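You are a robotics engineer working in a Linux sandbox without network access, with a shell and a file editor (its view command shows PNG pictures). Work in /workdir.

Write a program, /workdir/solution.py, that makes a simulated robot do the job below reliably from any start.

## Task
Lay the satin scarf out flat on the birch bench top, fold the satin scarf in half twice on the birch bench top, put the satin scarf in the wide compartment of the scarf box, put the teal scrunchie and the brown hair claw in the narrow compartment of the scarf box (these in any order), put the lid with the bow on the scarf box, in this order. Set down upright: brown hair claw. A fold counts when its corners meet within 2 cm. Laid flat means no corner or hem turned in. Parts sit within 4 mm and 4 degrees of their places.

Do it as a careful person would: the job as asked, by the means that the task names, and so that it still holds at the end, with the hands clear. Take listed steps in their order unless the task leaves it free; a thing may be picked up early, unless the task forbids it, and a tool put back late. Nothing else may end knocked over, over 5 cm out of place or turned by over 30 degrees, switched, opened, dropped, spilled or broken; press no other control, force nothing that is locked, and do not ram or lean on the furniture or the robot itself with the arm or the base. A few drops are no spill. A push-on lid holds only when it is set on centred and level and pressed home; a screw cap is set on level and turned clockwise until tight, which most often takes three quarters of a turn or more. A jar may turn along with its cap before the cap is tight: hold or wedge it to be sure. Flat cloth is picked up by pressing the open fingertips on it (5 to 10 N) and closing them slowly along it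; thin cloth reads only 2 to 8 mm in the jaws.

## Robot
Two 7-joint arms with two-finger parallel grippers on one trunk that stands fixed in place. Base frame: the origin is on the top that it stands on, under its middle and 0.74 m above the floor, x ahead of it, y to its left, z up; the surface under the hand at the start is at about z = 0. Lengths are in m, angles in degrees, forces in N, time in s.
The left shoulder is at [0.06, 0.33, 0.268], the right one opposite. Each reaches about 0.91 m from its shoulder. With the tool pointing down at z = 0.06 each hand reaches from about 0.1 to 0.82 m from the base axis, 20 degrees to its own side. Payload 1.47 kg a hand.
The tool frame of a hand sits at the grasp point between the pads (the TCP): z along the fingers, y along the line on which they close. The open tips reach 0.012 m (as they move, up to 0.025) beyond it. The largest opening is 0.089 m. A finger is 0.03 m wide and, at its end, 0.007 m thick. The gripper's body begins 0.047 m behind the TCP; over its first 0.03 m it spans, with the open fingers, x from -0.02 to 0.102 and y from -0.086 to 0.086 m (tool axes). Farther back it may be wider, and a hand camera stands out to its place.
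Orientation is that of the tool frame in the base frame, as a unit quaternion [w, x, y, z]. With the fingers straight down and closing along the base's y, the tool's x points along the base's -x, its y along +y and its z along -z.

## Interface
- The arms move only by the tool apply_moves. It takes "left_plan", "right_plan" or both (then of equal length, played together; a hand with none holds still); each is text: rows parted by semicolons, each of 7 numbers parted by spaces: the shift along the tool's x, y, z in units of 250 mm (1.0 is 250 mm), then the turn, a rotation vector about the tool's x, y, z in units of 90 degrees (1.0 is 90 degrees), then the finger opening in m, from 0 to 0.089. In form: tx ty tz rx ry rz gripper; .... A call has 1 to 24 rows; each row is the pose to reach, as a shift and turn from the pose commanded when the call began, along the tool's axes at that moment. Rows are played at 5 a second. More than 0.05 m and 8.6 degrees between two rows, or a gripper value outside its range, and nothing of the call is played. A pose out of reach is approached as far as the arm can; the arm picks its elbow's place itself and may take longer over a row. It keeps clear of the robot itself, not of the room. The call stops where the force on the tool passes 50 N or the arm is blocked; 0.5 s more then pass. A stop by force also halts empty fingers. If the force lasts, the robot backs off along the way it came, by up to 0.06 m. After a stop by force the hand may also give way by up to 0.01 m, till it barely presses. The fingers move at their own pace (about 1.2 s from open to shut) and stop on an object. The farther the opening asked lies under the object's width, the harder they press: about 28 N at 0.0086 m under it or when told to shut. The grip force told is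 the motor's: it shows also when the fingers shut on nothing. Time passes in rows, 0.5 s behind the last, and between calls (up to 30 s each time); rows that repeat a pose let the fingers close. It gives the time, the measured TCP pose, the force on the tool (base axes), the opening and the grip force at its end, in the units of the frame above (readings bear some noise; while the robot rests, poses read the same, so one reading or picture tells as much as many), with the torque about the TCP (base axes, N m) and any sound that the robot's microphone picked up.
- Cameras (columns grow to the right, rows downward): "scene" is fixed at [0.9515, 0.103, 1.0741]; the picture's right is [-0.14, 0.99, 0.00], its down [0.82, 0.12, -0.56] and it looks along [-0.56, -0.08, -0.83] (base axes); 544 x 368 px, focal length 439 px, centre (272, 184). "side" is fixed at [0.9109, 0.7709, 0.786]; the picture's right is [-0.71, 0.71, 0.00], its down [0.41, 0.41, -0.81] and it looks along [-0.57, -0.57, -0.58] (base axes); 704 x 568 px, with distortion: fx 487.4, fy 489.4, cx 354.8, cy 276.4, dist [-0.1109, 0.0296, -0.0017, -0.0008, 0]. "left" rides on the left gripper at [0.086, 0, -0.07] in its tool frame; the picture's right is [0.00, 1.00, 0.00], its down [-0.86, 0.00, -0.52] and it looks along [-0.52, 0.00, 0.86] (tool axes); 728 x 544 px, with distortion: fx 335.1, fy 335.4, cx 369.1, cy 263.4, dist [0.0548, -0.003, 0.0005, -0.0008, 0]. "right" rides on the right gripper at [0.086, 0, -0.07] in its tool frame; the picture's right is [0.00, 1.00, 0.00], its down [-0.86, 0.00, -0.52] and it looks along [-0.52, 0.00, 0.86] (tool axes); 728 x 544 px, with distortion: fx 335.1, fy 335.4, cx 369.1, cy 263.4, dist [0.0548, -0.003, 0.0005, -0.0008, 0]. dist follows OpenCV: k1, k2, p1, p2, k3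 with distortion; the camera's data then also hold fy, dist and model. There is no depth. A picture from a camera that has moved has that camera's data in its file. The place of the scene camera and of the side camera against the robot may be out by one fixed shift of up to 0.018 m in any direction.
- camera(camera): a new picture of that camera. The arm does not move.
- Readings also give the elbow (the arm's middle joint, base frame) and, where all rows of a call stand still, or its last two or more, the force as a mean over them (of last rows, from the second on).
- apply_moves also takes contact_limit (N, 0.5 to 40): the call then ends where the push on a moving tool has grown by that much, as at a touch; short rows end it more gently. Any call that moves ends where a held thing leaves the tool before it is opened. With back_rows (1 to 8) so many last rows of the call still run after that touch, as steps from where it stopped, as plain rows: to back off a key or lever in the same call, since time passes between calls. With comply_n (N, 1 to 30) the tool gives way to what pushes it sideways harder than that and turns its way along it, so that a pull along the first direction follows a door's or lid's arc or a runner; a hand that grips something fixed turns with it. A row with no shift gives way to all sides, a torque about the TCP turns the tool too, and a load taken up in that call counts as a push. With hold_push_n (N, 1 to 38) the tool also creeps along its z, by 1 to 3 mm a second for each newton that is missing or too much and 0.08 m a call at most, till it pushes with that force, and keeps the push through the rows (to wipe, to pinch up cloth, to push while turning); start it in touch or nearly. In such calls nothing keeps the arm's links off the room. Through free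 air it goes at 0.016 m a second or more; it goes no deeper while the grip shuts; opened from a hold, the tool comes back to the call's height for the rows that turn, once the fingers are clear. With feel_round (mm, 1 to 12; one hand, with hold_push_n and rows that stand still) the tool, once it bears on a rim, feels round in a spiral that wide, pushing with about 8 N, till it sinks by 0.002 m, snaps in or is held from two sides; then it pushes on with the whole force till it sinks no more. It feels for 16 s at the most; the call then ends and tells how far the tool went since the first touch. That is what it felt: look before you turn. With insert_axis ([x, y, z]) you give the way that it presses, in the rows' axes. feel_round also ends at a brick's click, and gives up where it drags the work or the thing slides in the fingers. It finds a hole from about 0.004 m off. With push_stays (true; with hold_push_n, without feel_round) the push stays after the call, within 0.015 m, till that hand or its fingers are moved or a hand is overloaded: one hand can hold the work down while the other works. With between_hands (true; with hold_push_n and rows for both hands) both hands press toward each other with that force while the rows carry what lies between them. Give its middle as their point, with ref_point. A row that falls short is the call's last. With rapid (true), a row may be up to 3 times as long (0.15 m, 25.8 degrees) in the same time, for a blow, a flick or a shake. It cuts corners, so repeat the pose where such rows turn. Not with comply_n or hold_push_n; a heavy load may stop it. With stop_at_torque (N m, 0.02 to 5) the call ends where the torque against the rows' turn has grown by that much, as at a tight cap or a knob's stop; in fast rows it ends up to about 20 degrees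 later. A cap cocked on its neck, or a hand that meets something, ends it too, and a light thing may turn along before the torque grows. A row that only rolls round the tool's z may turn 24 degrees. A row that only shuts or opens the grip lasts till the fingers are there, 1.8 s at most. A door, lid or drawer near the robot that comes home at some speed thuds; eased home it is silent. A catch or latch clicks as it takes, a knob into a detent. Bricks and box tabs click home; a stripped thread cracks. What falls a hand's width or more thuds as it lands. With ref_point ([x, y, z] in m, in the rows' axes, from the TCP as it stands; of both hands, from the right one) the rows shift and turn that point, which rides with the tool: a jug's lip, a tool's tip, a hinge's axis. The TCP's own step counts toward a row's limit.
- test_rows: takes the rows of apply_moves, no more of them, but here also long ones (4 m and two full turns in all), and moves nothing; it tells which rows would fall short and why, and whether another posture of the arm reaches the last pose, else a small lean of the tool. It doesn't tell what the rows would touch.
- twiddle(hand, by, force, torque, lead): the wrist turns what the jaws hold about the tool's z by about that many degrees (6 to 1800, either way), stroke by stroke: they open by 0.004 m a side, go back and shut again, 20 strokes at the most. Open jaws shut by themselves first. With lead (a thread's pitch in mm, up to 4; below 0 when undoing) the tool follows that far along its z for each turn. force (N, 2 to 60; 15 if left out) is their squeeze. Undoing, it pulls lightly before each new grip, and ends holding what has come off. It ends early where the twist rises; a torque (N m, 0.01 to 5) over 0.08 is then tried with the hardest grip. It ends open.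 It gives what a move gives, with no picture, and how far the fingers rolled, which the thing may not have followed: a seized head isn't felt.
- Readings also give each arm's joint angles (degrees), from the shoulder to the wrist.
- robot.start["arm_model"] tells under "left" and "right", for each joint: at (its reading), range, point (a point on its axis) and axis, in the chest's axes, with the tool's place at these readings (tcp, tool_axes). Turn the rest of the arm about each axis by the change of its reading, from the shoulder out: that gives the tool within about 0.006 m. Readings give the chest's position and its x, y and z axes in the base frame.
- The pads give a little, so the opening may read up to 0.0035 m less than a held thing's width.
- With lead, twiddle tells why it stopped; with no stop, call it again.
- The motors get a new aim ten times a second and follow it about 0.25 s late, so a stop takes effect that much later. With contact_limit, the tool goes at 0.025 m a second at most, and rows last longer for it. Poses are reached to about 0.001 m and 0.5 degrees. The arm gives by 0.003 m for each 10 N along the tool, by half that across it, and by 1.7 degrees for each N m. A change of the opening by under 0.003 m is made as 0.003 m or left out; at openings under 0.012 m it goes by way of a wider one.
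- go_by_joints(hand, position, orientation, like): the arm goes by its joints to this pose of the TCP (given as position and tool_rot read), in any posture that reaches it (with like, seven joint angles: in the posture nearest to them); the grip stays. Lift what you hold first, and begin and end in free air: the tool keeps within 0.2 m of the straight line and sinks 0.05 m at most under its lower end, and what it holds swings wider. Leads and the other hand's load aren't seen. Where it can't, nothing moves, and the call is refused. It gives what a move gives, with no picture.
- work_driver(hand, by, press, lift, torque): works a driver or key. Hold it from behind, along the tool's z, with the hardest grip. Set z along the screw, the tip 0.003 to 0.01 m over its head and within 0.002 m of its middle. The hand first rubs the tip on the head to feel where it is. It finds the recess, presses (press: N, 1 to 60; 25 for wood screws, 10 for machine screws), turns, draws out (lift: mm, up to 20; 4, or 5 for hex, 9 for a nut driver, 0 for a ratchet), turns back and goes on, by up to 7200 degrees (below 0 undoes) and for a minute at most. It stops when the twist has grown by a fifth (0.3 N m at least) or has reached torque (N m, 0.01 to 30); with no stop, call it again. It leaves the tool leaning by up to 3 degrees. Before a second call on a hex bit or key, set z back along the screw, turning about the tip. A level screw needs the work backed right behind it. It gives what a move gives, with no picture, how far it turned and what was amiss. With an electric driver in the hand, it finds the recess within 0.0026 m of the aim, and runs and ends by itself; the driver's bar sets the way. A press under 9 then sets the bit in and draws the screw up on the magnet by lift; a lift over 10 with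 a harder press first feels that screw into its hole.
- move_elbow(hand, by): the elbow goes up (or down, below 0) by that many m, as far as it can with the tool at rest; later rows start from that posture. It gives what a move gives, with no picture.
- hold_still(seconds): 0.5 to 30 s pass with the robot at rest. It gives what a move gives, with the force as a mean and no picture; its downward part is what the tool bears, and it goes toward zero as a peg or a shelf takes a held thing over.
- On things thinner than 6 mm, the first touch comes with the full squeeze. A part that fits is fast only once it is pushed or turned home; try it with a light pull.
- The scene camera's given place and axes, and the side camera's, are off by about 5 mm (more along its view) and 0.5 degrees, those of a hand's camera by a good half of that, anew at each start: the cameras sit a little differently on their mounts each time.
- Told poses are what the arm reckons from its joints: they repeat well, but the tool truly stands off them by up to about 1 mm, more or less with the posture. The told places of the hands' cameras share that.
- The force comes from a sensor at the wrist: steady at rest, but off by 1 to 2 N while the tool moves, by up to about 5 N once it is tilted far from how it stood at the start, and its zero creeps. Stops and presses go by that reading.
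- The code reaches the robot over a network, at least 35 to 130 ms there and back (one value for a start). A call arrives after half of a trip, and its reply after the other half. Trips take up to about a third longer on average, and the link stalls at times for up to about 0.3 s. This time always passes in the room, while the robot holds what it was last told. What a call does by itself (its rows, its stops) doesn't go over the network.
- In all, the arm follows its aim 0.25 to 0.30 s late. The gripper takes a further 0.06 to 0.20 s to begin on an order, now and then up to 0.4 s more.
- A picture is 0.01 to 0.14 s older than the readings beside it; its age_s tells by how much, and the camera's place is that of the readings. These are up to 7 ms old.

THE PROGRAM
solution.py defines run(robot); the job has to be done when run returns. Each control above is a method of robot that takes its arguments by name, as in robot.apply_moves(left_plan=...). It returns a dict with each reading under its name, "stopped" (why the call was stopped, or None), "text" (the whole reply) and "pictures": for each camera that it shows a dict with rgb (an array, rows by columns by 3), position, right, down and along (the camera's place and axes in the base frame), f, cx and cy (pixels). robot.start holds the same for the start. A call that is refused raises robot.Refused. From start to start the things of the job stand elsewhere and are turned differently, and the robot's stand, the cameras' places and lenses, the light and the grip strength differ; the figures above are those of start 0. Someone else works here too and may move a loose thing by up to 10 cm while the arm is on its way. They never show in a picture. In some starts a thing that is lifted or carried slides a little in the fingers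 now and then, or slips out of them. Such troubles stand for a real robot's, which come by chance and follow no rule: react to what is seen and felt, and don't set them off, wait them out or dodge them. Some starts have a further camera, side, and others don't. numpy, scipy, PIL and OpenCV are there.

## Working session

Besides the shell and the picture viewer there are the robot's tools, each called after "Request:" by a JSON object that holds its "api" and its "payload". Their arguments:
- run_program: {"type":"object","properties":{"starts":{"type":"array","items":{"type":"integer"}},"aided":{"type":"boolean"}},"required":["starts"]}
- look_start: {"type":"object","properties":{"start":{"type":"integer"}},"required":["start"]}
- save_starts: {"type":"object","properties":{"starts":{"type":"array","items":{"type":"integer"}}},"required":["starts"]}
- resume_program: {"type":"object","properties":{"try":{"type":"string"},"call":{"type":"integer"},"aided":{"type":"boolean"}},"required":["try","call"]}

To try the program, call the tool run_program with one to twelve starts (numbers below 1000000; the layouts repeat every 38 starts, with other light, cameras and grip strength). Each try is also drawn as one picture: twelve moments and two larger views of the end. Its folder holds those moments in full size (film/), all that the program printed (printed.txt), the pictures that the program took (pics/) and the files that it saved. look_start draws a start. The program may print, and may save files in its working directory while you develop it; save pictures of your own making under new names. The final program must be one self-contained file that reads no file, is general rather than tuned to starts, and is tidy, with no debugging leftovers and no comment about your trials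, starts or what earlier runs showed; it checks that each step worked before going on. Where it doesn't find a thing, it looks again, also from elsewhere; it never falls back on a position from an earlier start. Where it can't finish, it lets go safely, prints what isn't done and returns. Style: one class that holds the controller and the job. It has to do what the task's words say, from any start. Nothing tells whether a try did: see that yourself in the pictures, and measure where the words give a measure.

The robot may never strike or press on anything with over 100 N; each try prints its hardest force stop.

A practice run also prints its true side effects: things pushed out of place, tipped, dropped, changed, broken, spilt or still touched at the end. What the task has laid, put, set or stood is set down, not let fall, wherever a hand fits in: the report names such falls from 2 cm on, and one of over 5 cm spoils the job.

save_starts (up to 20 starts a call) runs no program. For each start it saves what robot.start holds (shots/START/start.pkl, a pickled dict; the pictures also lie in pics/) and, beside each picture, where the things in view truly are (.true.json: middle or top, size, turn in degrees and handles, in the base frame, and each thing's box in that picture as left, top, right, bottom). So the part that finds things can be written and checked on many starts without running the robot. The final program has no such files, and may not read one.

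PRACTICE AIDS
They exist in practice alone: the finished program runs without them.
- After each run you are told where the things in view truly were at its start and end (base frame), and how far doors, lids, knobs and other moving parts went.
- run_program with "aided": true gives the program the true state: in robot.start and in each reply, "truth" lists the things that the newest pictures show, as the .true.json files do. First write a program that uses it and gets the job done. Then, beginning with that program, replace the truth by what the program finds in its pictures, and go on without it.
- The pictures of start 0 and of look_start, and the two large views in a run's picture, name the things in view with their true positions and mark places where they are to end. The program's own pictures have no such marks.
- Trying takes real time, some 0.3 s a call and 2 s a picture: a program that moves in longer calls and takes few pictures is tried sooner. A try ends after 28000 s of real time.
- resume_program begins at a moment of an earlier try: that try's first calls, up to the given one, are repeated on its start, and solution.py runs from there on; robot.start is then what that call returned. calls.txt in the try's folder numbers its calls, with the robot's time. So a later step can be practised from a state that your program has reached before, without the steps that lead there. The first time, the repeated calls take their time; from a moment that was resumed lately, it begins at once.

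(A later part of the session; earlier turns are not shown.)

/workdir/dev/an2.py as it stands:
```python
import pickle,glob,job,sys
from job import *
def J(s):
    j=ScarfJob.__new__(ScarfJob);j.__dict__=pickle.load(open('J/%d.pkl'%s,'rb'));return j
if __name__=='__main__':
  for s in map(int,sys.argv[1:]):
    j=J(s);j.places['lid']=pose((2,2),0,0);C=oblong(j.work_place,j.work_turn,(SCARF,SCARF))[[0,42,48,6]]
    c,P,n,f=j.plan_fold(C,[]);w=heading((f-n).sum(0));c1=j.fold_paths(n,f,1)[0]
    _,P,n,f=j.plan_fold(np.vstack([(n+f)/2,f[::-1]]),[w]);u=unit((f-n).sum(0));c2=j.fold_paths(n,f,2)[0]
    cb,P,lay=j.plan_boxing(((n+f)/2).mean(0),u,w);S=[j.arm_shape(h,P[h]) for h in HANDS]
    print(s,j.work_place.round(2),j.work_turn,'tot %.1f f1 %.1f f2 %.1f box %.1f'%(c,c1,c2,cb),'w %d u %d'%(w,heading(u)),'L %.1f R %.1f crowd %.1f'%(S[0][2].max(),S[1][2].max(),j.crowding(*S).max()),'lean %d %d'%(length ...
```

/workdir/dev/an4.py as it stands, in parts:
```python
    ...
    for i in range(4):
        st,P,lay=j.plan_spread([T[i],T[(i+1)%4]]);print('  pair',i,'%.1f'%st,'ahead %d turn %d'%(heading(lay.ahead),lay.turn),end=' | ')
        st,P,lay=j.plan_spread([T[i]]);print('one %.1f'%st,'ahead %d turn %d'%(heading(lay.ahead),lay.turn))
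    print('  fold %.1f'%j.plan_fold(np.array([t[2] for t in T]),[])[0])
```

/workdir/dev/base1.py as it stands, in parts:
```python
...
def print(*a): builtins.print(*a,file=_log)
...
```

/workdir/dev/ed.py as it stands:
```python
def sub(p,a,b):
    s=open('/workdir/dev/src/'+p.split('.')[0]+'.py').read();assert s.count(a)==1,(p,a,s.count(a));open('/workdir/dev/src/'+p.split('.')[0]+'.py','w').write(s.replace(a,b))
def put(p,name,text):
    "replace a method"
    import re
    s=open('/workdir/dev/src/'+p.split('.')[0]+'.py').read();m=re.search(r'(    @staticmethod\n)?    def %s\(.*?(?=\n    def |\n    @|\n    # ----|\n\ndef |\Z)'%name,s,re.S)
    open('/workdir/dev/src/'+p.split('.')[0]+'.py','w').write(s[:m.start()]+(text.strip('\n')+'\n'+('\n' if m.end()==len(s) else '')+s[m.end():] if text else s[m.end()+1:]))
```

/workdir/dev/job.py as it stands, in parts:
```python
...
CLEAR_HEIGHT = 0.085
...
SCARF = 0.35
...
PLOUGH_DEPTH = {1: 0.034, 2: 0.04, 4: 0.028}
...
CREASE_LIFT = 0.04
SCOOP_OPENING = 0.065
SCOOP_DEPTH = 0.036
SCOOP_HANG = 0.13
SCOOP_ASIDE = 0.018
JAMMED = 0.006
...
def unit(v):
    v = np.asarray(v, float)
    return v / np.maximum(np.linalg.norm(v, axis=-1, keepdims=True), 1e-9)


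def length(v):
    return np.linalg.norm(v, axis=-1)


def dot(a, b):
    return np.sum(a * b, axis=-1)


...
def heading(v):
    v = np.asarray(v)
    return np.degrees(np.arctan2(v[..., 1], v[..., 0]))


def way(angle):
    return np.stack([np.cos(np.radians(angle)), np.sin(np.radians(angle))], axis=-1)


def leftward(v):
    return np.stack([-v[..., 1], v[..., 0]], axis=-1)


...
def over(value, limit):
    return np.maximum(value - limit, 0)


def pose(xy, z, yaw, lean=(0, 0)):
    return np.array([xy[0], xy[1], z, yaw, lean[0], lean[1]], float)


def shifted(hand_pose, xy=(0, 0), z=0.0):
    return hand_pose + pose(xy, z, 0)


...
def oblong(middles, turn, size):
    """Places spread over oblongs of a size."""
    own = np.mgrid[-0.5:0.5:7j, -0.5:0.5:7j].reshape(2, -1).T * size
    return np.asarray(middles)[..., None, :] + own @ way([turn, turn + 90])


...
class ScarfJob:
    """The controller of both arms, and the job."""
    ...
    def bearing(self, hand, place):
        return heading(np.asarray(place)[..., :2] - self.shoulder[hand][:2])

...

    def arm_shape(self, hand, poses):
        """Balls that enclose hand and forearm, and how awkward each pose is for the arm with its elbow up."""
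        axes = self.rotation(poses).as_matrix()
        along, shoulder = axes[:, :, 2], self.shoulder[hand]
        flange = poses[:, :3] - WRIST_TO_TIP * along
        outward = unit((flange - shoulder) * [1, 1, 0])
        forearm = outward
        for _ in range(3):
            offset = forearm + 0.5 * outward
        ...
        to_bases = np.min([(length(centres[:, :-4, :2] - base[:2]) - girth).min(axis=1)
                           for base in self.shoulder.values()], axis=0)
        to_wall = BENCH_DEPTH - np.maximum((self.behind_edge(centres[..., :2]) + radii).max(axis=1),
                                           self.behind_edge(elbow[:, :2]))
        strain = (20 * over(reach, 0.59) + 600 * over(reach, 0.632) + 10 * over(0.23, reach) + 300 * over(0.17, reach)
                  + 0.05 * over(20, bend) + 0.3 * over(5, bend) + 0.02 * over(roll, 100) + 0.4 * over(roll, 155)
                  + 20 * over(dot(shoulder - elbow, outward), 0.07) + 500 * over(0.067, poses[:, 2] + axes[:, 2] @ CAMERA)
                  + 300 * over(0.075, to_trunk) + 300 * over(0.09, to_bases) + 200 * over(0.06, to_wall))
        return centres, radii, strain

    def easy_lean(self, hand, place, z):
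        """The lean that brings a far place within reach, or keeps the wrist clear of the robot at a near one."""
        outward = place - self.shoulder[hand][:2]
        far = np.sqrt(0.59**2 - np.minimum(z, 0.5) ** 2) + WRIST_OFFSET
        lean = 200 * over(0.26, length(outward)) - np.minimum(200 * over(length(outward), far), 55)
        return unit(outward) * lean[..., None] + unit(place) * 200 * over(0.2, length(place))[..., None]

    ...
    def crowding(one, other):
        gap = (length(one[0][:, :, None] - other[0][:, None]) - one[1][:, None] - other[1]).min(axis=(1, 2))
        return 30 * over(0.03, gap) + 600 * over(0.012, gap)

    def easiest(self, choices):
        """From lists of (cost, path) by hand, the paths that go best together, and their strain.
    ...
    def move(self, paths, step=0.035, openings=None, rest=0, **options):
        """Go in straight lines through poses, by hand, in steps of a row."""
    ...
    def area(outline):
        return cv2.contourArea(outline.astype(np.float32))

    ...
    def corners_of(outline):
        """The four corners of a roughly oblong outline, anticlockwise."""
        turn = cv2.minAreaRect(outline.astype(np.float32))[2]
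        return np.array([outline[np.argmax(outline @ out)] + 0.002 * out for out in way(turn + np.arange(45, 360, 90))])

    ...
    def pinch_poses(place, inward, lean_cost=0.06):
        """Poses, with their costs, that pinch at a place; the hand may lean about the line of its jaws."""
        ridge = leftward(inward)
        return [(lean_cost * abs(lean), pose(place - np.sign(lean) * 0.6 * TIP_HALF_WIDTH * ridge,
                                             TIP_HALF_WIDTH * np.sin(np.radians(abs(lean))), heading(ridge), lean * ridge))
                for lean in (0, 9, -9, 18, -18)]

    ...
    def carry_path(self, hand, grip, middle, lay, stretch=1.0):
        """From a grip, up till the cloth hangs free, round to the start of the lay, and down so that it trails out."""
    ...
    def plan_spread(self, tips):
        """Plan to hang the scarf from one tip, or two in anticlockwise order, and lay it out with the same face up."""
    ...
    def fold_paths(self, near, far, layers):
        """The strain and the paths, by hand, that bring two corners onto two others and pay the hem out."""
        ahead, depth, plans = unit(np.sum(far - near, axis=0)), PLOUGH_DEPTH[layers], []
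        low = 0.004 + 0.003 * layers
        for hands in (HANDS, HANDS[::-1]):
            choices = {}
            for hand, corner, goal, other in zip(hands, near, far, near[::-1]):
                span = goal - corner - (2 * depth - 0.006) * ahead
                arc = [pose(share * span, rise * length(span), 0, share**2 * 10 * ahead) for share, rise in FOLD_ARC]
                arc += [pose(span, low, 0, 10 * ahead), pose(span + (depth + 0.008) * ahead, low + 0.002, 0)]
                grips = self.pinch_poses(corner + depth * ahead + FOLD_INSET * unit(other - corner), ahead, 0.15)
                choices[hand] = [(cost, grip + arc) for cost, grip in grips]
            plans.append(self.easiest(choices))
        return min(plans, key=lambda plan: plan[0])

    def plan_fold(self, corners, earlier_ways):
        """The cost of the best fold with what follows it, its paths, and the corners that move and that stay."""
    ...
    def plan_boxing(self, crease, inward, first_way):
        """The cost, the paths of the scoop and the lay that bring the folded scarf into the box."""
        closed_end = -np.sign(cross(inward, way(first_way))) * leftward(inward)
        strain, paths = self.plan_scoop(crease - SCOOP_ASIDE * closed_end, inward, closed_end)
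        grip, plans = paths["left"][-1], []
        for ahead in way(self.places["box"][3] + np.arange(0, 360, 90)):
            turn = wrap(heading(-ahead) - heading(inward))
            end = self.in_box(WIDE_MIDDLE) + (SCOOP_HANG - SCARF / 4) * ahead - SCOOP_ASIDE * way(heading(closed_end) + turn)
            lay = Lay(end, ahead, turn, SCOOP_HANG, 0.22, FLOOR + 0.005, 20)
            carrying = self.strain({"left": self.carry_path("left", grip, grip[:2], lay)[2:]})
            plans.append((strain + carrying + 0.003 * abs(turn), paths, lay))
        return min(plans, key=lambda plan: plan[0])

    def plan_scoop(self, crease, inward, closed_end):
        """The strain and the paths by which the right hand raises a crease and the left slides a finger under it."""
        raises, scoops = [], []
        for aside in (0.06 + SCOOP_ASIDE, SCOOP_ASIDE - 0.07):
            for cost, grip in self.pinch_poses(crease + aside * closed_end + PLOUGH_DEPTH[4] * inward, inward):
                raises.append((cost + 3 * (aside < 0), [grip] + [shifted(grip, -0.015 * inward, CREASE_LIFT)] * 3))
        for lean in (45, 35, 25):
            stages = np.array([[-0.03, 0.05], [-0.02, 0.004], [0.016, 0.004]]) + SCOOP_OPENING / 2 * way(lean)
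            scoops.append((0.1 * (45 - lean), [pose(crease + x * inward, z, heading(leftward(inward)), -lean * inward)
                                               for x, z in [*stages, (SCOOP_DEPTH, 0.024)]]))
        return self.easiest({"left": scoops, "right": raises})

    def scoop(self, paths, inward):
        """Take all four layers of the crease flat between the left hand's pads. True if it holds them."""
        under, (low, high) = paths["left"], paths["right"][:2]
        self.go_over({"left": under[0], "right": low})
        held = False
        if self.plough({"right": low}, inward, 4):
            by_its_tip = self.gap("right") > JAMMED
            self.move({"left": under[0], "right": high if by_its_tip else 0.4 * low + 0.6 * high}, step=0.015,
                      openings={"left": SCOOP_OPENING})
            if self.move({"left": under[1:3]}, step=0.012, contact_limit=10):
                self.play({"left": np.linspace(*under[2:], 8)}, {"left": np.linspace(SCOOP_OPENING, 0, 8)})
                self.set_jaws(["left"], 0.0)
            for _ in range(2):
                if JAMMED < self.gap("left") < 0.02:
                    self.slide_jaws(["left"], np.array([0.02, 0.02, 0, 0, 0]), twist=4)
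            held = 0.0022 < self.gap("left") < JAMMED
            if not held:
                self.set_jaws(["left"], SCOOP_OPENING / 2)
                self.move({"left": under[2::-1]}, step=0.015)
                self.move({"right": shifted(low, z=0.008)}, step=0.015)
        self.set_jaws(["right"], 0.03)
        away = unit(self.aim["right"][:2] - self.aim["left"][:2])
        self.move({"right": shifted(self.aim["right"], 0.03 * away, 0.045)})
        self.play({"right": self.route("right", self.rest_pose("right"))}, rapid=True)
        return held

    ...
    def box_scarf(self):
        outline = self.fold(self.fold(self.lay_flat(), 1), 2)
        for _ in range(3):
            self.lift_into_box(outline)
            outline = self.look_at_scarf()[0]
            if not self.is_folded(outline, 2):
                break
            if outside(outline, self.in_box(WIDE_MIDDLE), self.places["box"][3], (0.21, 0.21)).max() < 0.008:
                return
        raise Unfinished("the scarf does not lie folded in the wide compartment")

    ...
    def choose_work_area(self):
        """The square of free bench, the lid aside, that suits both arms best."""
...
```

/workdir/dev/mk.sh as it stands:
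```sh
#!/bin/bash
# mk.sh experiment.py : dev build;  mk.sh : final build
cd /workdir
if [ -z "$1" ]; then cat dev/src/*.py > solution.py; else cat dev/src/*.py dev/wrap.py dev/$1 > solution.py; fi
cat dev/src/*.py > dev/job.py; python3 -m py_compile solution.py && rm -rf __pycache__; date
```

```bash
cd /workdir/dev; cat > an5.py <<'E'
from an2 import *
import inspect,textwrap
src=textwrap.dedent(inspect.getsource(ScarfJob.arm_shape)).replace('return centres, radii, strain','return dict(reach=reach*100,bend=bend,roll=roll,elb=100*dot(shoulder-elbow,outward),trunk=to_trunk*100,base=to_bases*100,wall=to_wall*100,strain=strain)').replace('def arm_shape','def parts')
exec(src,job.__dict__)
np.set_printoptions(linewidth=200,suppress=True)
j=J(34);j.places['lid']=pose((2,2),0,0);j.choose_work_area();j.scarf_place=j.work_place
C=oblong(j.work_place,j.work_turn,(SCARF,SCARF))[[0,42,48,6]]
T=[(0,i,c,unit(j.work_place-c)) for i,c in enumerate(C)]
for i in range(4):
    st,P,lay=j.plan_spread([T[i],T[(i+1)%4]]);print('pair',i,'%.1f'%st,'ahead %d turn %d'%(heading(lay.ahead),lay.turn))
    m=np.mean([p[:2] for p in P.values()],0);Q={h:j.carry_path(h,P[h],m,lay) for h in P}
    for h in Q:
        d=job.parts(j,h,Q[h]);k=d['strain'].argmax();print('  ',h,d['strain'].round(0).astype(int),Q[h][k].round(2),{a:round(float(b[k]),1) for a,b in d.items()})
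    print('   crowd',j.crowding(*[j.arm_shape(h,Q[h]) for h in Q]).round(0))
print()
for s in range(38):
  try: j=J(s)
  except Exception: continue
  j.places['lid']=pose((2,2),0,0);j.choose_work_area();j.scarf_place=j.work_place
  C=oblong(j.work_place,j.work_turn,(SCARF,SCARF))[[0,42,48,6]];T=[(0,i,c,unit(j.work_place-c)) for i,c in enumerate(C)]
  print(s,j.work_place.round(2),j.work_turn,'e%d'%heading(j.front_edge[0]),[round(float(j.plan_spread([T[i],T[(i+1)%4]])[0]),1) for i in range(4)],'fold %.1f'%j.plan_fold(C,[])[0])
E
time python3 an5.py
```

```text
pair 0 9.9 ahead -135 turn 0
   left [8 8 0 0 0 0 0 0 0 0 0 0 0 4] [  0.12  -0.11   0.   -90.     0.     9.  ] {'reach': 32.4, 'bend': 14.8, 'roll': 8.4, 'elb': -11.5, 'trunk': 4.8, 'base': 13.9, 'wall': 21.2, 'strain': 8.4}
   right [0 1 0 0 0 0 0 0 0 0 0 0 0 0] [ 0.33 -0.31  0.08 -0.    0.    0.  ] {'reach': 21.5, 'bend': 44.5, 'roll': 3.9, 'elb': 10.0, 'trunk': 27.5, 'base': 14.5, 'wall': 52.8, 'strain': 0.8}
   crowd [0. 0. 0. 0. 0. 0. 0. 0. 0. 0. 0. 0. 0. 0.]
pair 1 19.6 ahead -45 turn 0
   right [0 1 2 1 1 1 2 5 5 2 2 2 1 0] [  0.06  -0.04   0.34   0.    20.61 -13.51] {'reach': 35.8, 'bend': 85.1, 'roll': 66.2, 'elb': 17.3, 'trunk': 6.5, 'base': 14.5, 'wall': 38.5, 'strain': 5.0}
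   left [ 0  0  0  0  0  0  0  9 15  4  0  0  0  0] [  0.28   0.16   0.34 -90.     0.     0.  ] {'reach': 39.7, 'bend': 91.1, 'roll': 52.1, 'elb': 14.4, 'trunk': 24.2, 'base': 16.5, 'wall': -0.6, 'strain': 14.7}
   crowd [0. 0. 0. 0. 0. 0. 0. 0. 0. 0. 0. 0. 0. 0.]
pair 2 18.4 ahead -45 turn -90
   right [0 0 0 0 0 1 1 4 4 2 2 2 1 0] [  0.07  -0.04   0.34   0.    20.42 -12.68] {'reach': 36.3, 'bend': 85.8, 'roll': 65.9, 'elb': 16.9, 'trunk': 6.8, 'base': 14.9, 'wall': 38.6, 'strain': 4.1}
   left [ 0  0  0  0  2  8 10 10 15  4  0  0  0  0] [  0.27   0.16   0.34 -90.     0.     0.  ] {'reach': 39.6, 'bend': 91.4, 'roll': 51.6, 'elb': 14.6, 'trunk': 24.0, 'base': 16.3, 'wall': -0.9, 'strain': 15.2}
   crowd [0. 0. 0. 0. 0. 0. 0. 0. 0. 0. 0. 0. 0. 0.]
pair 3 2.6 ahead 135 turn 0
   left [0 0 0 0 0 0 0 0 0 0 0 0 0 0] [ 0.44  0.01  0.42 -0.   -0.57  0.49] {'reach': 59.3, 'bend': 100.2, 'roll': 40.5, 'elb': -9.3, 'trunk': 23.2, 'base': 37.9, 'wall': 22.9, 'strain': 0.1}
   right [0 1 2 1 1 1 1 0 0 1 2 2 1 1] [ 0.17 -0.16  0.21 90.    6.03  9.28] {'reach': 28.9, 'bend': 84.9, 'roll': 33.0, 'elb': 16.8, 'trunk': 16.4, 'base': 12.0, 'wall': 47.0, 'strain': 2.0}
   crowd [0. 0. 0. 0. 0. 0. 0. 0. 0. 0. 0. 0. 0. 0.]

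0 [ 0.41 -0.16] 0 e0 [24.8, 2.2, 1.6, 3.0] fold 13.2
1 [ 0.4 -0.1] 0 e0 [9.7, 2.9, 1.2, 2.9] fold 9.8
2 [ 0.41 -0.04] 0 e0 [1.5, 3.7, 0.9, 1.9] fold 7.9
3 [ 0.41 -0.05] 0 e0 [2.0, 3.6, 0.9, 2.2] fold 7.9
5 [ 0.4  -0.15] 0 e0 [20.5, 2.1, 1.6, 3.1] fold 12.3
6 [ 0.42 -0.11] 0 e0 [13.6, 2.3, 1.2, 2.5] fold 10.2
7 [ 0.39 -0.16] 0 e0 [25.3, 2.5, 1.7, 3.4] fold 17.6
8 [ 0.4  -0.18] -15 e0 [14.8, 13.9, 7.1, 25.9] fold 15.5
9 [ 0.41 -0.07] 0 e0 [4.1, 3.3, 0.9, 2.4] fold 10.1
10 [ 0.41 -0.12] 0 e0 [14.9, 1.8, 1.3, 2.7] fold 10.0
11 [ 0.41 -0.12] 0 e0 [14.9, 1.8, 1.3, 2.7] fold 9.8
12 [ 0.37 -0.03] -45 e-45 [3.4, 3.7, 4.8, 1.4] fold 9.5
13 [ 0.41 -0.07] 0 e0 [4.2, 3.3, 0.9, 2.4] fold 10.4
14 [ 0.34 -0.07] -45 e-45 [5.7, 18.7, 18.8, 2.0] fold 11.4
15 [ 0.41 -0.13] 0 e0 [17.1, 1.9, 1.4, 2.8] fold 10.0
16 [ 0.41 -0.15] 0 e0 [21.3, 2.0, 1.5, 2.9] fold 12.2
17 [ 0.35 -0.07] -45 e-45 [3.1, 16.4, 16.0, 2.1] fold 12.2
18 [ 0.41 -0.11] 0 e0 [12.6, 2.3, 1.3, 2.7] fold 9.7
19 [ 0.41 -0.04] 0 e0 [1.5, 3.7, 0.9, 1.9] fold 8.0
20 [ 0.41 -0.15] 0 e0 [21.3, 2.0, 1.5, 2.9] fold 12.1
21 [0.4 0. ] -45 e-45 [1.9, 3.4, 2.9, 0.5] fold 9.2
22 [ 0.39 -0.01] -45 e-45 [2.0, 2.6, 3.0, 0.8] fold 9.2
23 [0.3  0.04] -45 e-45 [12.6, 14.8, 14.3, 14.2] fold 14.8
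24 [0.35 0.09] -45 e-44 [2.2, 3.9, 3.5, 3.8] fold 13.2
25 [ 0.39 -0.06] -15 e0 [1.4, 3.8, 4.0, 3.1] fold 9.4
26 [0.4 0. ] -45 e-45 [1.9, 3.4, 3.0, 0.5] fold 9.2
27 [ 0.41 -0.07] 0 e0 [4.1, 3.3, 0.9, 2.4] fold 10.2
28 [ 0.41 -0.13] 0 e0 [17.1, 1.9, 1.4, 2.8] fold 10.2
29 [ 0.43 -0.15] 0 e0 [23.3, 1.9, 1.4, 2.4] fold 11.4
30 [ 0.41 -0.16] 0 e0 [25.0, 2.2, 1.6, 2.9] fold 13.1
31 [ 0.4  -0.15] -15 e0 [10.8, 8.8, 7.3, 25.7] fold 12.5
32 [ 0.41 -0.11] 0 e0 [12.5, 2.3, 1.3, 2.7] fold 10.0
33 [ 0.41 -0.15] 0 e0 [21.3, 2.0, 1.5, 2.9] fold 12.0
34 [ 0.33 -0.1 ] -45 e-45 [9.9, 19.6, 18.4, 2.6] fold 20.1
35 [ 0.41 -0.11] 0 e0 [12.5, 2.3, 1.3, 2.7] fold 9.8
37 [ 0.39 -0.13] 0 e0 [17.3, 2.1, 1.5, 4.2] fold 11.0
real	1m8.363s
user	1m8.355s
sys	0m0.160s
```

```bash
cd /workdir/runs; grep -h END 032_*/log.txt | tr '\n' ';'; echo; ls 032_start760 | grep -v -E '^p[0-9]'; ls 032_start760/pics | head -5; ls | grep -v start | tail -3; cd ../dev; for r in 760 764 768 771 773 791 787 767; do echo $r; grep -E '^(ERR|SNAP|STEP box)' ../runs/032_start$r/log.txt | cut -c1-150; done; grep -n -A14 'def snap\|def is_folded\|def rel' e20.py | head -70
```

```text
END t=366 wall=1730;END t=420 wall=1854;END t=486 wall=2873;END t=454 wall=2313;END t=406 wall=1807;END t=504 wall=2768;END t=440 wall=2822;END t=447 wall=2822;END t=518 wall=2859;END t=514 wall=2851;END t=538 wall=2681;END t=482 wall=2826;
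calls.txt
film
film.png
log.txt
pics
printed.txt
solution.py
000_left.json
000_left.png
000_right.json
000_right.png
000_scene.json
760
ERR fold1 True 9 [171 353 170 355] 0.99 [18 19 2 -4][-176 -175 176 176]
ERR fold2 True 18 [173 174 179 174] 1.0 [-1 7 5 5][74 82 85 86]
SNAP under [-6 1 3 3][-9 -3 6 6]
SNAP held True 2.5 [-9 0 5 4][-8 -2 5 6]
ERR box True 22 [174 174 167 178] 1.02 [-4 -1 5 0][-10 0 2 7]
STEP box_scarf None t=257
764
ERR fold1 True 8 [351 169 352 171] 0.98 [10 11 6 6][-174 -179 173 171]
ERR fold2 True 15 [173 170 180 173] 0.98 [-10 -5 -6 -1][81 83 84 84]
SNAP under [-6 1 0 4][-3 -3 3 3]
SNAP held True 2.5 [-7 1 1 5][-4 -3 4 4]
ERR box True 22 [175 165 179 169] 0.98 [-6 -2 4 4][-1 0 -3 3]
STEP box_scarf None t=278
768
ERR fold1 True 15 [345 166 356 166] 0.97 [16 19 15 16][-171 -171 175 175]
ERR fold2 True 20 [174 177 173 170] 0.98 [2 14 19 16][80 84 81 84]
SNAP under [-8 2 5 2][0 1 -2 1]
SNAP held True 2.6 [-14 4 6 4][4 0 -4 0]
ERR box True 23 [177 168 181 177] 1.01 [-16 4 6 6][3 3 -2 -3]
STEP box_scarf None t=352
771
ERR fold1 True 7 [167 347 167 358] 0.97 [9 6 14 13][-169 -169 178 178]
ERR fold2 True 9 [177 179 177 169] 1.02 [-16 -7 -9 -11][68 69 65 61]
SNAP under [-4 4 1 -1][4 2 -2 -4]
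SNAP held True 2.9 [-4 4 1 -1][4 2 -2 -4]
ERR box True 8 [177 176 167 182] 1.05 [-4 3 1 -1][4 3 -3 -4]
STEP box_scarf None t=284
773
ERR fold1 True 9 [359 172 349 168] 0.99 [8 10 7 12][-179 -175 169 170]
ERR fold2 True 20 [172 178 174 171] 1.0 [-12 3 -6 -6][-80 -89 -92 -91]
SNAP under [-7 8 0 -1][8 0 -4 -3]
SNAP held True 2.4 [-15 8 3 3][5 0 -3 -2]
ERR box True 24 [159 176 175 179] 1.0 [-15 4 4 6][0 -2 -2 3]
STEP box_scarf None t=387
791
ERR fold1 True 6 [351 165 355 170] 0.98 [4 6 4 9][-170 -172 181 177]
ERR fold2 True 20 [170 180 175 175] 1.01 [-7 1 3 7][99 97 103 98]
SNAP under [-6 0 1 5][0 -3 4 -1]
SNAP held True 2.4 [-8 0 1 7][1 -4 4 -1]
ERR box True 33 [178 173 174 183] 1.07 [-16 -9 11 14][6 2 -4 -4]
STEP box_scarf None t=428
787
ERR fold1 True 11 [346 170 355 172] 0.99 [14 12 30 25][-181 -182 166 167]
ERR fold2 False 351 [350 173 354 172] 2.01 [-349 -350 1 1][76 79 87 85]
ERR fold1 True 10 [350 173 354 172] 1.0 [-349 -350 1 1][76 79 87 85]
ERR fold2 True 17 [167 180 172 175] 1.01 [-2 5 7 8][83 86 91 90]
SNAP under [-7 2 2 4][-5 -4 5 4]
SNAP held True 2.6 [-8 1 2 4][-4 -5 4 5]
ERR box False 23 [173 173 157 193] 1.05 [-8 2 1 5][-6 -10 12 4]
STEP box_scarf the scarf does not lie folded in the wide compartment t=331
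767
ERR fold1 True 8 [349 163 362 169] 0.98 [12 14 8 8][-169 -170 181 183]
ERR fold2 False 351 [347 172 357 168] 1.96 [-351 -354 -7 -3][84 82 100 95]
ERR fold1 True 6 [347 172 357 168] 0.98 [-351 -354 -7 -3][84 82 100 95]
ERR fold2 True 12 [171 172 177 175] 0.99 [-6 5 2 5][88 84 90 86]
SNAP under [-7 4 0 4][1 -3 2 0]
10:    def snap(s,u,o=None):
11-        C=s.tc()[s.I,:2];C=C-(C.mean(0) if o is None else o);return mm(C@u)+mm(C@leftward(u))
12-    def attempt(s,step,*a):
13-        r=super().attempt(step,*a)
14-        if r or step.__name__ not in('release','travel'): log('STEP',step.__name__,r,'t=%.0f'%s.robot.t)
15-        return r
16-    def lies_flat(s,o): log('flat?',round(s.area(o)/.1225,2));return super().lies_flat(o)
17-    def shake_out(s,o): super().shake_out(o);log('SHAKE')
18-    def slide_jaws(s,*a,**k):
19-        if k: log('NOTE jam',a[0])
20-        super().slide_jaws(*a,**k)
21-    def cloth_lies_at(s,h,p):
22-        r=super().cloth_lies_at(h,p);log('TAG',s.robot.n,'left%d'%s.mode,r)
23-        if r: log('NOTE behind','z'+mm(s.tc()[s.I,2]))
24-        return r and 'FAKE' not in os.environ
--
44:    def is_folded(s,o,n):
45-        r=super().is_folded(o,n);c=s.corners_of(o);e=s.errs()[[1,5][n-1]];name='box' if s.o is None else 'fold%d'%n
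46-        log('ERR',name,r,mm(e),mm(length(c-np.roll(c,1,0))),round(s.area(o)*2**n/.1225,2),s.snap(s.u,s.o))
47-        log('TAG',s.robot.n,'over_'+name,mm(e))
48-        if len(s.fold_ways)==n and e<.2:
49-            k=c[np.argsort(-c@way(s.fold_ways).sum(0))[:3-n]].mean(0)
50-            s.look_down((k+c.mean(0))/2,.27 if n==1 else .22);log('TAG',s.robot.n,name,mm(e),*np.int32(s.fold_ways))
51-        return r or 'FAKE' in os.environ
52-def main(robot,start):
53-    j=Dev(robot);JOB.append(j);j.run()
```

```bash
cd /workdir/dev; python3 - <<'E'
from ed import *
sub('g_fold',"(2 * depth - 0.006) * ahead","(2 * depth - 0.006 * layers) * ahead")
sub('a_head',"SCOOP_HANG = 0.13\n","SCOOP_HANG = 0.142\n")
put('g_fold','is_folded','''
    def is_folded(self, outline, times, slack=0.0):
        """Whether the outline is the oblong of a scarf folded so many times."""
        corners = self.corners_of(outline)
        excess = np.sort(length(corners - np.roll(corners, 1, axis=0))) - SCARF / np.array([2, 2, times, times])
        share = self.area(outline) * 2**times / SCARF**2
        return abs(share - 1) < 0.03 + 0.03 * times + 3 * slack and np.abs(excess + 0.004).max() < 0.018 + slack
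''')
sub('g_fold',"            if not self.is_folded(outline, 2):\n                break","            if not self.is_folded(outline, 2, slack=0.007):\n                break")
put('g_fold','plan_scoop','''
    def plan_scoop(self, crease, inward, closed_end):
        """The strain and the paths by which the right hand raises a crease, the left takes it, and the right leaves."""
        raises, scoops = [], []
        homeward = -leftward(way(self.bearing("right", crease)))
        for aside in (0.06 + SCOOP_ASIDE, SCOOP_ASIDE - 0.07):
            away = 0.03 * np.sign(aside) * closed_end - 0.015 * inward
            for cost, grip in self.pinch_poses(crease + aside * closed_end + PLOUGH_DEPTH[4] * inward, inward):
                leaving = [shifted(grip, away + far * homeward, CLEAR_HEIGHT) for far in (0.05, 0.1)]
                raises.append((cost + 3 * (aside < 0), [grip] + [shifted(grip, -0.015 * inward, CREASE_LIFT)] * 3 + leaving))
        for lean in (45, 35, 25):
            stages = np.array([[-0.03, 0.05], [-0.02, 0.004], [0.016, 0.004]]) + SCOOP_OPENING / 2 * way(lean)
            scoops.append((0.1 * (45 - lean), [pose(crease + x * inward, z, heading(leftward(inward)), -lean * inward)
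                                               for x, z in [*stages] + [(SCOOP_DEPTH, 0.024)] * 3]))
        return self.easiest({"left": scoops, "right": raises})
''')
sub('g_fold',"np.linspace(*under[2:], 8)","np.linspace(*under[2:4], 8)")
sub('b_arm',"        lean = 200 * over(0.26, length(outward)) - np.minimum(200 * over(length(outward), far), 55)\n",
"        near = np.maximum(over(0.26, length(outward)), np.minimum(over(0.24 + 0.4 * z, length(outward)), 0.11))\n        lean = 200 * near - np.minimum(200 * over(length(outward), far), 55)\n")
E
cp job.py job_old.py; ./mk.sh e20.py; (python3 an5.py > o5.txt &) ; python3 an2.py 0 2 8 12 14 17 21 23 24 25 31 34; sed 's/import pickle,glob,job,sys/import pickle,glob,sys/; s/from job import/from job_old import/' an2.py > an2o.py; echo old; python3 an2o.py 0 2 8 12 14 17 21 23 24 25 31 34; sleep 45; cat o5.txt; nproc
```

```text
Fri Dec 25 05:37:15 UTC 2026
0 [ 0.41 -0.16] 0 tot 13.1 f1 3.3 f2 5.3 box 3.7 w 90 u 180 L 0.9 R 0.3 crowd 0.5 lean 45 18 end 71 turn 9
2 [ 0.41 -0.04] 0 tot 7.9 f1 0.1 f2 4.4 box 2.0 w -90 u 0 L 0.0 R 0.0 crowd 0.5 lean 45 18 end 71 turn 88
8 [ 0.4  -0.18] -15 tot 15.4 f1 4.3 f2 3.4 box 3.9 w 75 u -15 L 0.8 R 0.6 crowd 0.5 lean 44 17 end 71 turn -108
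12 [ 0.37 -0.03] -45 tot 14.8 f1 3.1 f2 4.1 box 4.4 w -135 u -45 L 2.2 R 0.0 crowd 0.5 lean 45 18 end 71 turn 104
14 [ 0.34 -0.07] -45 tot 19.9 f1 7.5 f2 5.6 box 3.1 w -135 u -45 L 1.0 R 0.0 crowd 0.5 lean 45 18 end 71 turn 99
17 [ 0.31 -0.05] 30 tot 31.1 f1 10.6 f2 3.2 box 13.3 w 29 u -60 L 2.3 R 3.1 crowd 6.6 lean 45 18 end 71 turn 13
21 [0.4 0. ] -45 tot 16.6 f1 2.0 f2 3.2 box 8.2 w -135 u -44 L 6.1 R 0.0 crowd 0.5 lean 45 18 end 71 turn 94
23 [0.3  0.04] -45 tot 33.4 f1 6.6 f2 2.9 box 20.6 w -44 u 45 L 0.0 R 0.0 crowd 17.3 lean 45 0 end -52 turn -1
24 [0.35 0.09] -45 tot 19.7 f1 3.9 f2 2.8 box 9.4 w 44 u -44 L 1.0 R 0.6 crowd 6.6 lean 45 18 end 71 turn -5
25 [ 0.41 -0.07] 0 tot 10.2 f1 1.0 f2 5.1 box 3.5 w 90 u 180 L 0.4 R 0.7 crowd 0.5 lean 45 18 end 71 turn 7
31 [ 0.4  -0.18] 0 tot 18.1 f1 6.7 f2 4.3 box 6.5 w 90 u 0 L 3.6 R 0.1 crowd 0.5 lean 45 18 end 71 turn -96
34 [ 0.32 -0.1 ] -45 tot 28.4 f1 4.4 f2 2.9 box 18.9 w 44 u 135 L 3.7 R 4.3 crowd 9.4 lean 45 18 end 71 turn -77
old
0 [ 0.41 -0.16] 0 tot 13.0 f1 3.3 f2 5.2 box 3.7 w 90 u 180 L 0.9 R 0.3 crowd 0.5 lean 45 18 end 71 turn 9
2 [ 0.41 -0.04] 0 tot 7.9 f1 0.1 f2 4.4 box 2.0 w -90 u 0 L 0.0 R 0.0 crowd 0.5 lean 45 18 end 71 turn 88
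8 [ 0.4  -0.18] -15 tot 15.3 f1 4.3 f2 3.3 box 3.9 w 75 u -15 L 0.8 R 0.6 crowd 0.5 lean 44 17 end 71 turn -108
12 [ 0.37 -0.03] -45 tot 9.5 f1 1.7 f2 2.9 box 1.7 w -44 u -135 L 0.0 R 0.0 crowd 0.5 lean 45 18 end 71 turn 14
14 [ 0.34 -0.07] -45 tot 11.4 f1 2.9 f2 3.0 box 1.7 w -44 u -135 L 0.0 R 0.0 crowd 0.5 lean 45 18 end 71 turn 9
17 [ 0.31 -0.05] 30 tot 25.9 f1 10.6 f2 2.7 box 10.5 w 29 u 120 L 0.5 R 1.8 crowd 6.8 lean 45 18 end 71 turn -76
21 [0.4 0. ] -45 tot 9.2 f1 0.9 f2 2.9 box 2.1 w -44 u -135 L 0.0 R 0.0 crowd 0.6 lean 45 18 end 71 turn 94
23 [0.3  0.04] -45 tot 14.8 f1 6.6 f2 3.2 box 1.7 w -44 u -135 L 0.0 R 0.0 crowd 0.5 lean 45 18 end 71 turn -1
24 [0.35 0.09] -45 tot 13.2 f1 1.5 f2 3.0 box 5.2 w -44 u -135 L 0.0 R 0.0 crowd 3.8 lean 45 18 end 71 turn -5
25 [ 0.41 -0.07] 0 tot 10.2 f1 0.1 f2 6.5 box 2.2 w -90 u 0 L 0.0 R 0.0 crowd 0.7 lean 45 18 end 71 turn 97
31 [ 0.4  -0.18] 0 tot 18.1 f1 6.7 f2 4.3 box 6.5 w 90 u 0 L 3.6 R 0.1 crowd 0.5 lean 45 18 end 71 turn -96
34 [ 0.32 -0.1 ] -45 tot 22.6 f1 4.6 f2 11.9 box 1.7 w -44 u -135 L 0.0 R 0.0 crowd 0.5 lean 44 18 end 71 turn 12
2
```

```bash
cd /workdir/dev; pkill -f an5.py; python3 - <<'E'
from ed import *
sub('g_fold',"away = 0.03 * np.sign(aside) * closed_end - 0.015 * inward","away = 0.03 * np.sign(aside) * closed_end + 0.1 * inward")
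sub('g_fold',"for far in (0.05, 0.1)]","for far in (0, 0.1)]")
sub('g_fold','''        self.move({"right": shifted(self.aim["right"], 0.03 * away, 0.045)})
''','''        self.move({"right": [shifted(self.aim["right"], 0.03 * away, 0.045), paths["right"][4]]})
''')
E
./mk.sh e20.py; (python3 -u an5.py > o5.txt &) ; python3 an2.py 0 2 8 12 14 17 21 23 24 25 31 34;  sleep 50; cat o5.txt
```

```text
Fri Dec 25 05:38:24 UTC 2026
0 [ 0.41 -0.16] 0 tot 14.4 f1 3.3 f2 4.1 box 5.5 w 90 u 0 L 2.7 R 0.2 crowd 0.5 lean 45 18 end 71 turn -80
2 [ 0.41 -0.04] 0 tot 7.9 f1 0.1 f2 4.4 box 2.0 w -90 u 0 L 0.0 R 0.0 crowd 0.5 lean 45 18 end 71 turn 88
8 [ 0.4  -0.18] -15 tot 15.4 f1 4.3 f2 3.4 box 3.9 w 75 u -15 L 0.8 R 0.6 crowd 0.5 lean 44 17 end 71 turn -108
12 [ 0.37 -0.03] -45 tot 9.9 f1 1.7 f2 2.9 box 2.0 w -44 u -135 L 0.0 R 0.3 crowd 0.5 lean 45 18 end 71 turn 14
14 [ 0.34 -0.07] -45 tot 14.4 f1 2.9 f2 3.7 box 3.9 w -44 u -135 L 0.0 R 2.3 crowd 0.5 lean 45 18 end 71 turn 9
17 [ 0.31 -0.05] 30 tot 25.9 f1 10.6 f2 2.7 box 10.5 w 29 u 120 L 0.5 R 1.8 crowd 6.8 lean 45 18 end 71 turn -76
21 [0.4 0. ] -45 tot 9.2 f1 0.9 f2 2.9 box 2.1 w -44 u -135 L 0.0 R 0.0 crowd 0.6 lean 45 18 end 71 turn 94
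23 [0.3  0.04] -45 tot 14.9 f1 6.6 f2 3.3 box 1.7 w -44 u -135 L 0.0 R 0.0 crowd 0.5 lean 45 18 end 71 turn -1
24 [0.35 0.09] -45 tot 13.3 f1 1.5 f2 3.0 box 5.2 w -44 u -135 L 0.0 R 0.0 crowd 3.8 lean 45 18 end 71 turn 84
25 [ 0.41 -0.07] 0 tot 10.2 f1 0.1 f2 6.5 box 2.2 w -90 u 0 L 0.0 R 0.0 crowd 0.7 lean 45 18 end 71 turn 97
31 [ 0.4  -0.18] 0 tot 18.1 f1 6.7 f2 4.3 box 6.5 w 90 u 0 L 3.6 R 0.1 crowd 0.5 lean 45 18 end 71 turn -96
34 [ 0.32 -0.1 ] -45 tot 25.6 f1 4.4 f2 2.9 box 16.1 w 44 u 135 L 3.7 R 4.3 crowd 6.6 lean 45 18 end 71 turn -77
pair 0 13.5 ahead -135 turn 0
   left [11 12  0  0  0  0  0  0  0  0  1  0  0  5] [  0.11  -0.11   0.09 -90.     0.     9.  ] {'reach': 33.2, 'bend': 30.1, 'roll': 7.0, 'elb': -4.7, 'trunk': 4.1, 'base': 8.6, 'wall': 16.9, 'strain': 11.6}
   right [0 0 1 0 0 0 0 0 0 0 0 0 0 0] [ 0.37 -0.26  0.21 -0.    1.53  0.36] {'reach': 32.9, 'bend': 68.3, 'roll': 13.4, 'elb': 9.8, 'trunk': 27.8, 'base': 19.6, 'wall': 53.9, 'strain': 0.6}
   crowd [0. 0. 0. 0. 0. 0. 0. 0. 0. 0. 0. 0. 0. 0.]
pair 1 9.2 ahead -45 turn 0
   right [7 3 1 0 0 0 0 9 9 1 1 1 1 0] [ 0.06 -0.05  0.42  0.   19.66  6.33] {'reach': 49.1, 'bend': 110.7, 'roll': 74.1, 'elb': 7.3, 'trunk': 4.4, 'base': 17.8, 'wall': 35.9, 'strain': 9.4}
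   left [0 0 0 0 0 0 0 0 0 0 0 0 0 0] [  0.3    0.12   0.29 -90.     5.61  -4.74] {'reach': 41.4, 'bend': 87.2, 'roll': 49.8, 'elb': 7.1, 'trunk': 23.4, 'base': 22.5, 'wall': 6.6, 'strain': 0.0}
   crowd [0. 0. 0. 0. 0. 0. 0. 0. 0. 0. 0. 0. 0. 0.]
pair 2 9.7 ahead -45 turn -90
   right [0 0 0 0 0 0 0 9 9 1 1 1 1 0] [ 0.06 -0.05  0.42  0.   19.66  6.33] {'reach': 49.1, 'bend': 110.7, 'roll': 74.1, 'elb': 7.3, 'trunk': 4.4, 'base': 17.8, 'wall': 35.9, 'strain': 9.4}
   left [0 0 0 0 0 0 0 0 0 0 0 0 0 0] [0.27 0.06 0.21 0.   0.   0.  ] {'reach': 34.3, 'bend': 65.3, 'roll': 52.8, 'elb': 7.7, 'trunk': 19.2, 'base': 23.4, 'wall': 6.1, 'strain': 0.1}
   crowd [0. 0. 0. 0. 0. 0. 0. 0. 0. 0. 0. 0. 0. 0.]
pair 3 3.3 ahead 135 turn 0
   left [0 0 0 0 0 0 0 0 0 0 0 0 0 0] [ 0.43  0.01  0.42 -0.    0.    0.  ] {'reach': 59.1, 'bend': 100.9, 'roll': 41.2, 'elb': -8.9, 'trunk': 23.0, 'base': 37.4, 'wall': 22.5, 'strain': 0.0}
   right [1 1 1 0 0 0 0 0 0 0 0 1 1 3] [ 0.11 -0.1   0.01 90.    8.27 -0.95] {'reach': 16.3, 'bend': 27.0, 'roll': 22.0, 'elb': 4.9, 'trunk': 10.0, 'base': 13.3, 'wall': 40.4, 'strain': 2.7}
   crowd [0. 0. 0. 0. 0. 0. 0. 0. 0. 0. 0. 0. 0. 0.]

0 [ 0.41 -0.16] 0 e0 [24.8, 1.6, 1.9, 2.5] fold 14.6
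1 [ 0.4 -0.1] 0 e0 [8.7, 2.9, 2.8, 2.9] fold 10.0
2 [ 0.41 -0.04] 0 e0 [0.9, 1.5, 0.9, 1.9] fold 7.9
3 [ 0.41 -0.05] 0 e0 [1.2, 1.5, 0.9, 2.1] fold 7.9
5 [ 0.4  -0.15] 0 e0 [20.5, 1.5, 1.9, 2.9] fold 13.9
6 [ 0.42 -0.11] 0 e0 [12.8, 2.2, 1.6, 2.2] fold 10.6
7 [ 0.39 -0.16] 0 e0 [25.3, 1.5, 2.0, 3.4] fold 17.6
8 [ 0.4  -0.18] -15 e0 [14.8, 13.8, 14.0, 25.9] fold 15.6
9 [ 0.41 -0.07] 0 e0 [4.0, 1.5, 1.2, 2.3] fold 10.1
10 [ 0.41 -0.12] 0 e0 [14.1, 1.8, 1.8, 2.5] fold 10.8
11 [ 0.41 -0.12] 0 e0 [14.1, 1.8, 1.8, 2.5] fold 10.7
12 [ 0.37 -0.03] -45 e-45 [2.9, 1.0, 3.1, 0.8] fold 9.9
13 [ 0.41 -0.07] 0 e0 [4.0, 1.5, 1.2, 2.3] fold 10.5
14 [ 0.34 -0.07] -45 e-45 [5.7, 2.3, 4.6, 0.9] fold 14.4
15 [ 0.41 -0.13] 0 e0 [16.5, 1.7, 1.8, 2.6] fold 10.8
16 [ 0.41 -0.15] 0 e0 [21.3, 1.5, 1.9, 2.5] fold 13.5
17 [ 0.35 -0.07] -45 e-45 [3.1, 1.1, 2.0, 0.9] fold 14.2
18 [ 0.41 -0.11] 0 e0 [11.6, 2.3, 2.2, 2.5] fold 10.4
19 [ 0.41 -0.04] 0 e0 [0.9, 1.5, 0.9, 1.9] fold 8.0
20 [ 0.41 -0.15] 0 e0 [21.3, 1.5, 1.9, 2.6] fold 13.2
21 [0.4 0. ] -45 e-45 [1.9, 0.6, 1.7, 0.5] fold 9.2
22 [ 0.39 -0.01] -45 e-45 [2.0, 0.8, 1.7, 0.7] fold 9.2
23 [0.3  0.04] -45 e-45 [12.6, 13.5, 13.0, 14.0] fold 14.9
24 [0.35 0.09] -45 e-44 [1.6, 1.9, 1.5, 3.8] fold 13.3
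25 [ 0.39 -0.06] -15 e0 [0.5, 1.0, 1.3, 2.5] fold 9.4
26 [0.4 0. ] -45 e-45 [1.9, 0.6, 1.7, 0.5] fold 9.2
27 [ 0.41 -0.07] 0 e0 [4.0, 1.5, 1.2, 2.3] fold 10.2
```

```bash
cd /workdir/dev; tail -9 o5.txt; sed -e '/^print()/,$d' -e 's/J(34)/J(int(sys.argv[1]))/' an5.py | sed 's/print(.   crowd.,\(.*\))$/c=\1;c.max()>1 and print("crowd",c)/; s/;print(.  .,h,/;d["strain"].max()>3 and print("  ",h,/' > an6.py; for s in 8 31 23; do echo == $s; python3 an6.py $s; done
```

```text
22 [ 0.39 -0.01] -45 e-45 [2.0, 0.8, 1.7, 0.7] fold 9.2
23 [0.3  0.04] -45 e-45 [12.6, 13.5, 13.0, 14.0] fold 14.9
24 [0.35 0.09] -45 e-44 [1.6, 1.9, 1.5, 3.8] fold 13.3
25 [ 0.39 -0.06] -15 e0 [0.5, 1.0, 1.3, 2.5] fold 9.4
26 [0.4 0. ] -45 e-45 [1.9, 0.6, 1.7, 0.5] fold 9.2
27 [ 0.41 -0.07] 0 e0 [4.0, 1.5, 1.2, 2.3] fold 10.2
28 [ 0.41 -0.13] 0 e0 [16.5, 1.7, 1.8, 2.6] fold 11.0
29 [ 0.43 -0.15] 0 e0 [23.3, 1.7, 1.9, 1.8] fold 11.9
30 [ 0.41 -0.16] 0 e0 [25.0, 1.6, 2.0, 2.5] fold 14.5
== 8
pair 0 14.8 ahead -105 turn 0
   left [ 7 13  0  0  0  0  0  0  0  0  0  0  2  8] [  0.21  -0.28   0.09 -60.     4.5   -7.79] {'reach': 60.3, 'bend': 75.6, 'roll': 14.9, 'elb': -24.9, 'trunk': 8.9, 'base': 4.9, 'wall': 26.7, 'strain': 12.6}
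pair 1 13.8 ahead -14 turn 0
   right [ 0  0  0  0  0  0  2 14 14  2  1  1  0  0] [ 0.15 -0.26  0.34 30.   24.07 18.5 ] {'reach': 39.0, 'bend': 123.1, 'roll': 7.5, 'elb': 15.8, 'trunk': 23.1, 'base': 4.9, 'wall': 11.2, 'strain': 14.1}
pair 2 14.0 ahead -14 turn -89
   right [ 0  0  0  0  0  0  0 14 14  2  1  1  0  0] [ 0.15 -0.26  0.34 30.   24.07 18.5 ] {'reach': 39.0, 'bend': 123.1, 'roll': 7.5, 'elb': 15.8, 'trunk': 23.1, 'base': 4.9, 'wall': 11.2, 'strain': 14.1}
pair 3 25.9 ahead 165 turn 0
   right [18 25  1  0  0  0  0  0  0  0  0  0  1  0] [  0.21  -0.28   0.09 -60.     9.   -15.59] {'reach': 15.5, 'bend': 69.2, 'roll': 53.4, 'elb': 20.9, 'trunk': 26.6, 'base': 5.5, 'wall': 3.0, 'strain': 24.7}
== 31
pair 0 10.8 ahead -105 turn 0
   left [ 6 10  0  0  0  0  0  0  0  0  0  0  0  5] [  0.22  -0.26   0.08 -60.     0.     0.  ] {'reach': 53.8, 'bend': 56.0, 'roll': 15.0, 'elb': -20.3, 'trunk': 8.7, 'base': 5.5, 'wall': 25.3, 'strain': 10.4}
pair 1 8.2 ahead -14 turn 0
   right [0 0 0 0 0 0 1 8 8 2 1 1 0 0] [ 0.15 -0.23  0.34 30.   17.52 19.62] {'reach': 39.5, 'bend': 119.6, 'roll': 18.2, 'elb': 15.6, 'trunk': 20.0, 'base': 6.8, 'wall': 13.2, 'strain': 8.5}
pair 2 8.4 ahead -14 turn -89
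   right [0 0 0 0 0 0 0 8 8 2 1 1 0 0] [ 0.15 -0.23  0.34 30.   17.52 19.62] {'reach': 39.5, 'bend': 119.6, 'roll': 18.2, 'elb': 15.6, 'trunk': 20.0, 'base': 6.8, 'wall': 13.2, 'strain': 8.5}
pair 3 25.7 ahead 165 turn 0
   right [24 23  1  0  0  0  0  0  0  0  0  1  1  0] [  0.22  -0.26   0.   120.    -9.    15.59] {'reach': 11.0, 'bend': 36.1, 'roll': 69.9, 'elb': 11.9, 'trunk': 20.5, 'base': 7.5, 'wall': 13.5, 'strain': 24.5}
== 23
pair 0 12.6 ahead -135 turn 0
   left [12 12  1  0  0  0  0  0  0  0  0  1  1  2] [  0.09   0.04   0.   -90.     0.     0.  ] {'reach': 21.5, 'bend': 21.0, 'roll': 5.6, 'elb': -2.0, 'trunk': 3.5, 'base': 18.9, 'wall': 23.2, 'strain': 12.2}
pair 1 13.5 ahead 45 turn 90
   left [ 0  0  0  0  0  0  0 13 13  2  1  1  1  0] [  0.04  -0.01   0.34  -0.    29.45 -17.48] {'reach': 49.2, 'bend': 107.0, 'roll': 75.4, 'elb': -1.7, 'trunk': 3.2, 'base': 16.0, 'wall': 25.2, 'strain': 12.8}
pair 2 13.0 ahead 45 turn 0
   left [ 9  4  1  0  0  0  2 13 13  2  1  1  1  0] [  0.04  -0.01   0.34   0.    29.45 -17.48] {'reach': 49.2, 'bend': 107.0, 'roll': 75.4, 'elb': -1.7, 'trunk': 3.2, 'base': 16.0, 'wall': 25.2, 'strain': 12.8}
pair 3 14.0 ahead 135 turn 0
   right [13 13  0  0  0  0  0  0  0  0  0  1  0  2] [ 0.09  0.04  0.   90.    0.    0.  ] {'reach': 29.5, 'bend': 24.2, 'roll': 4.4, 'elb': -8.4, 'trunk': 3.2, 'base': 18.0, 'wall': 37.5, 'strain': 12.9}
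```

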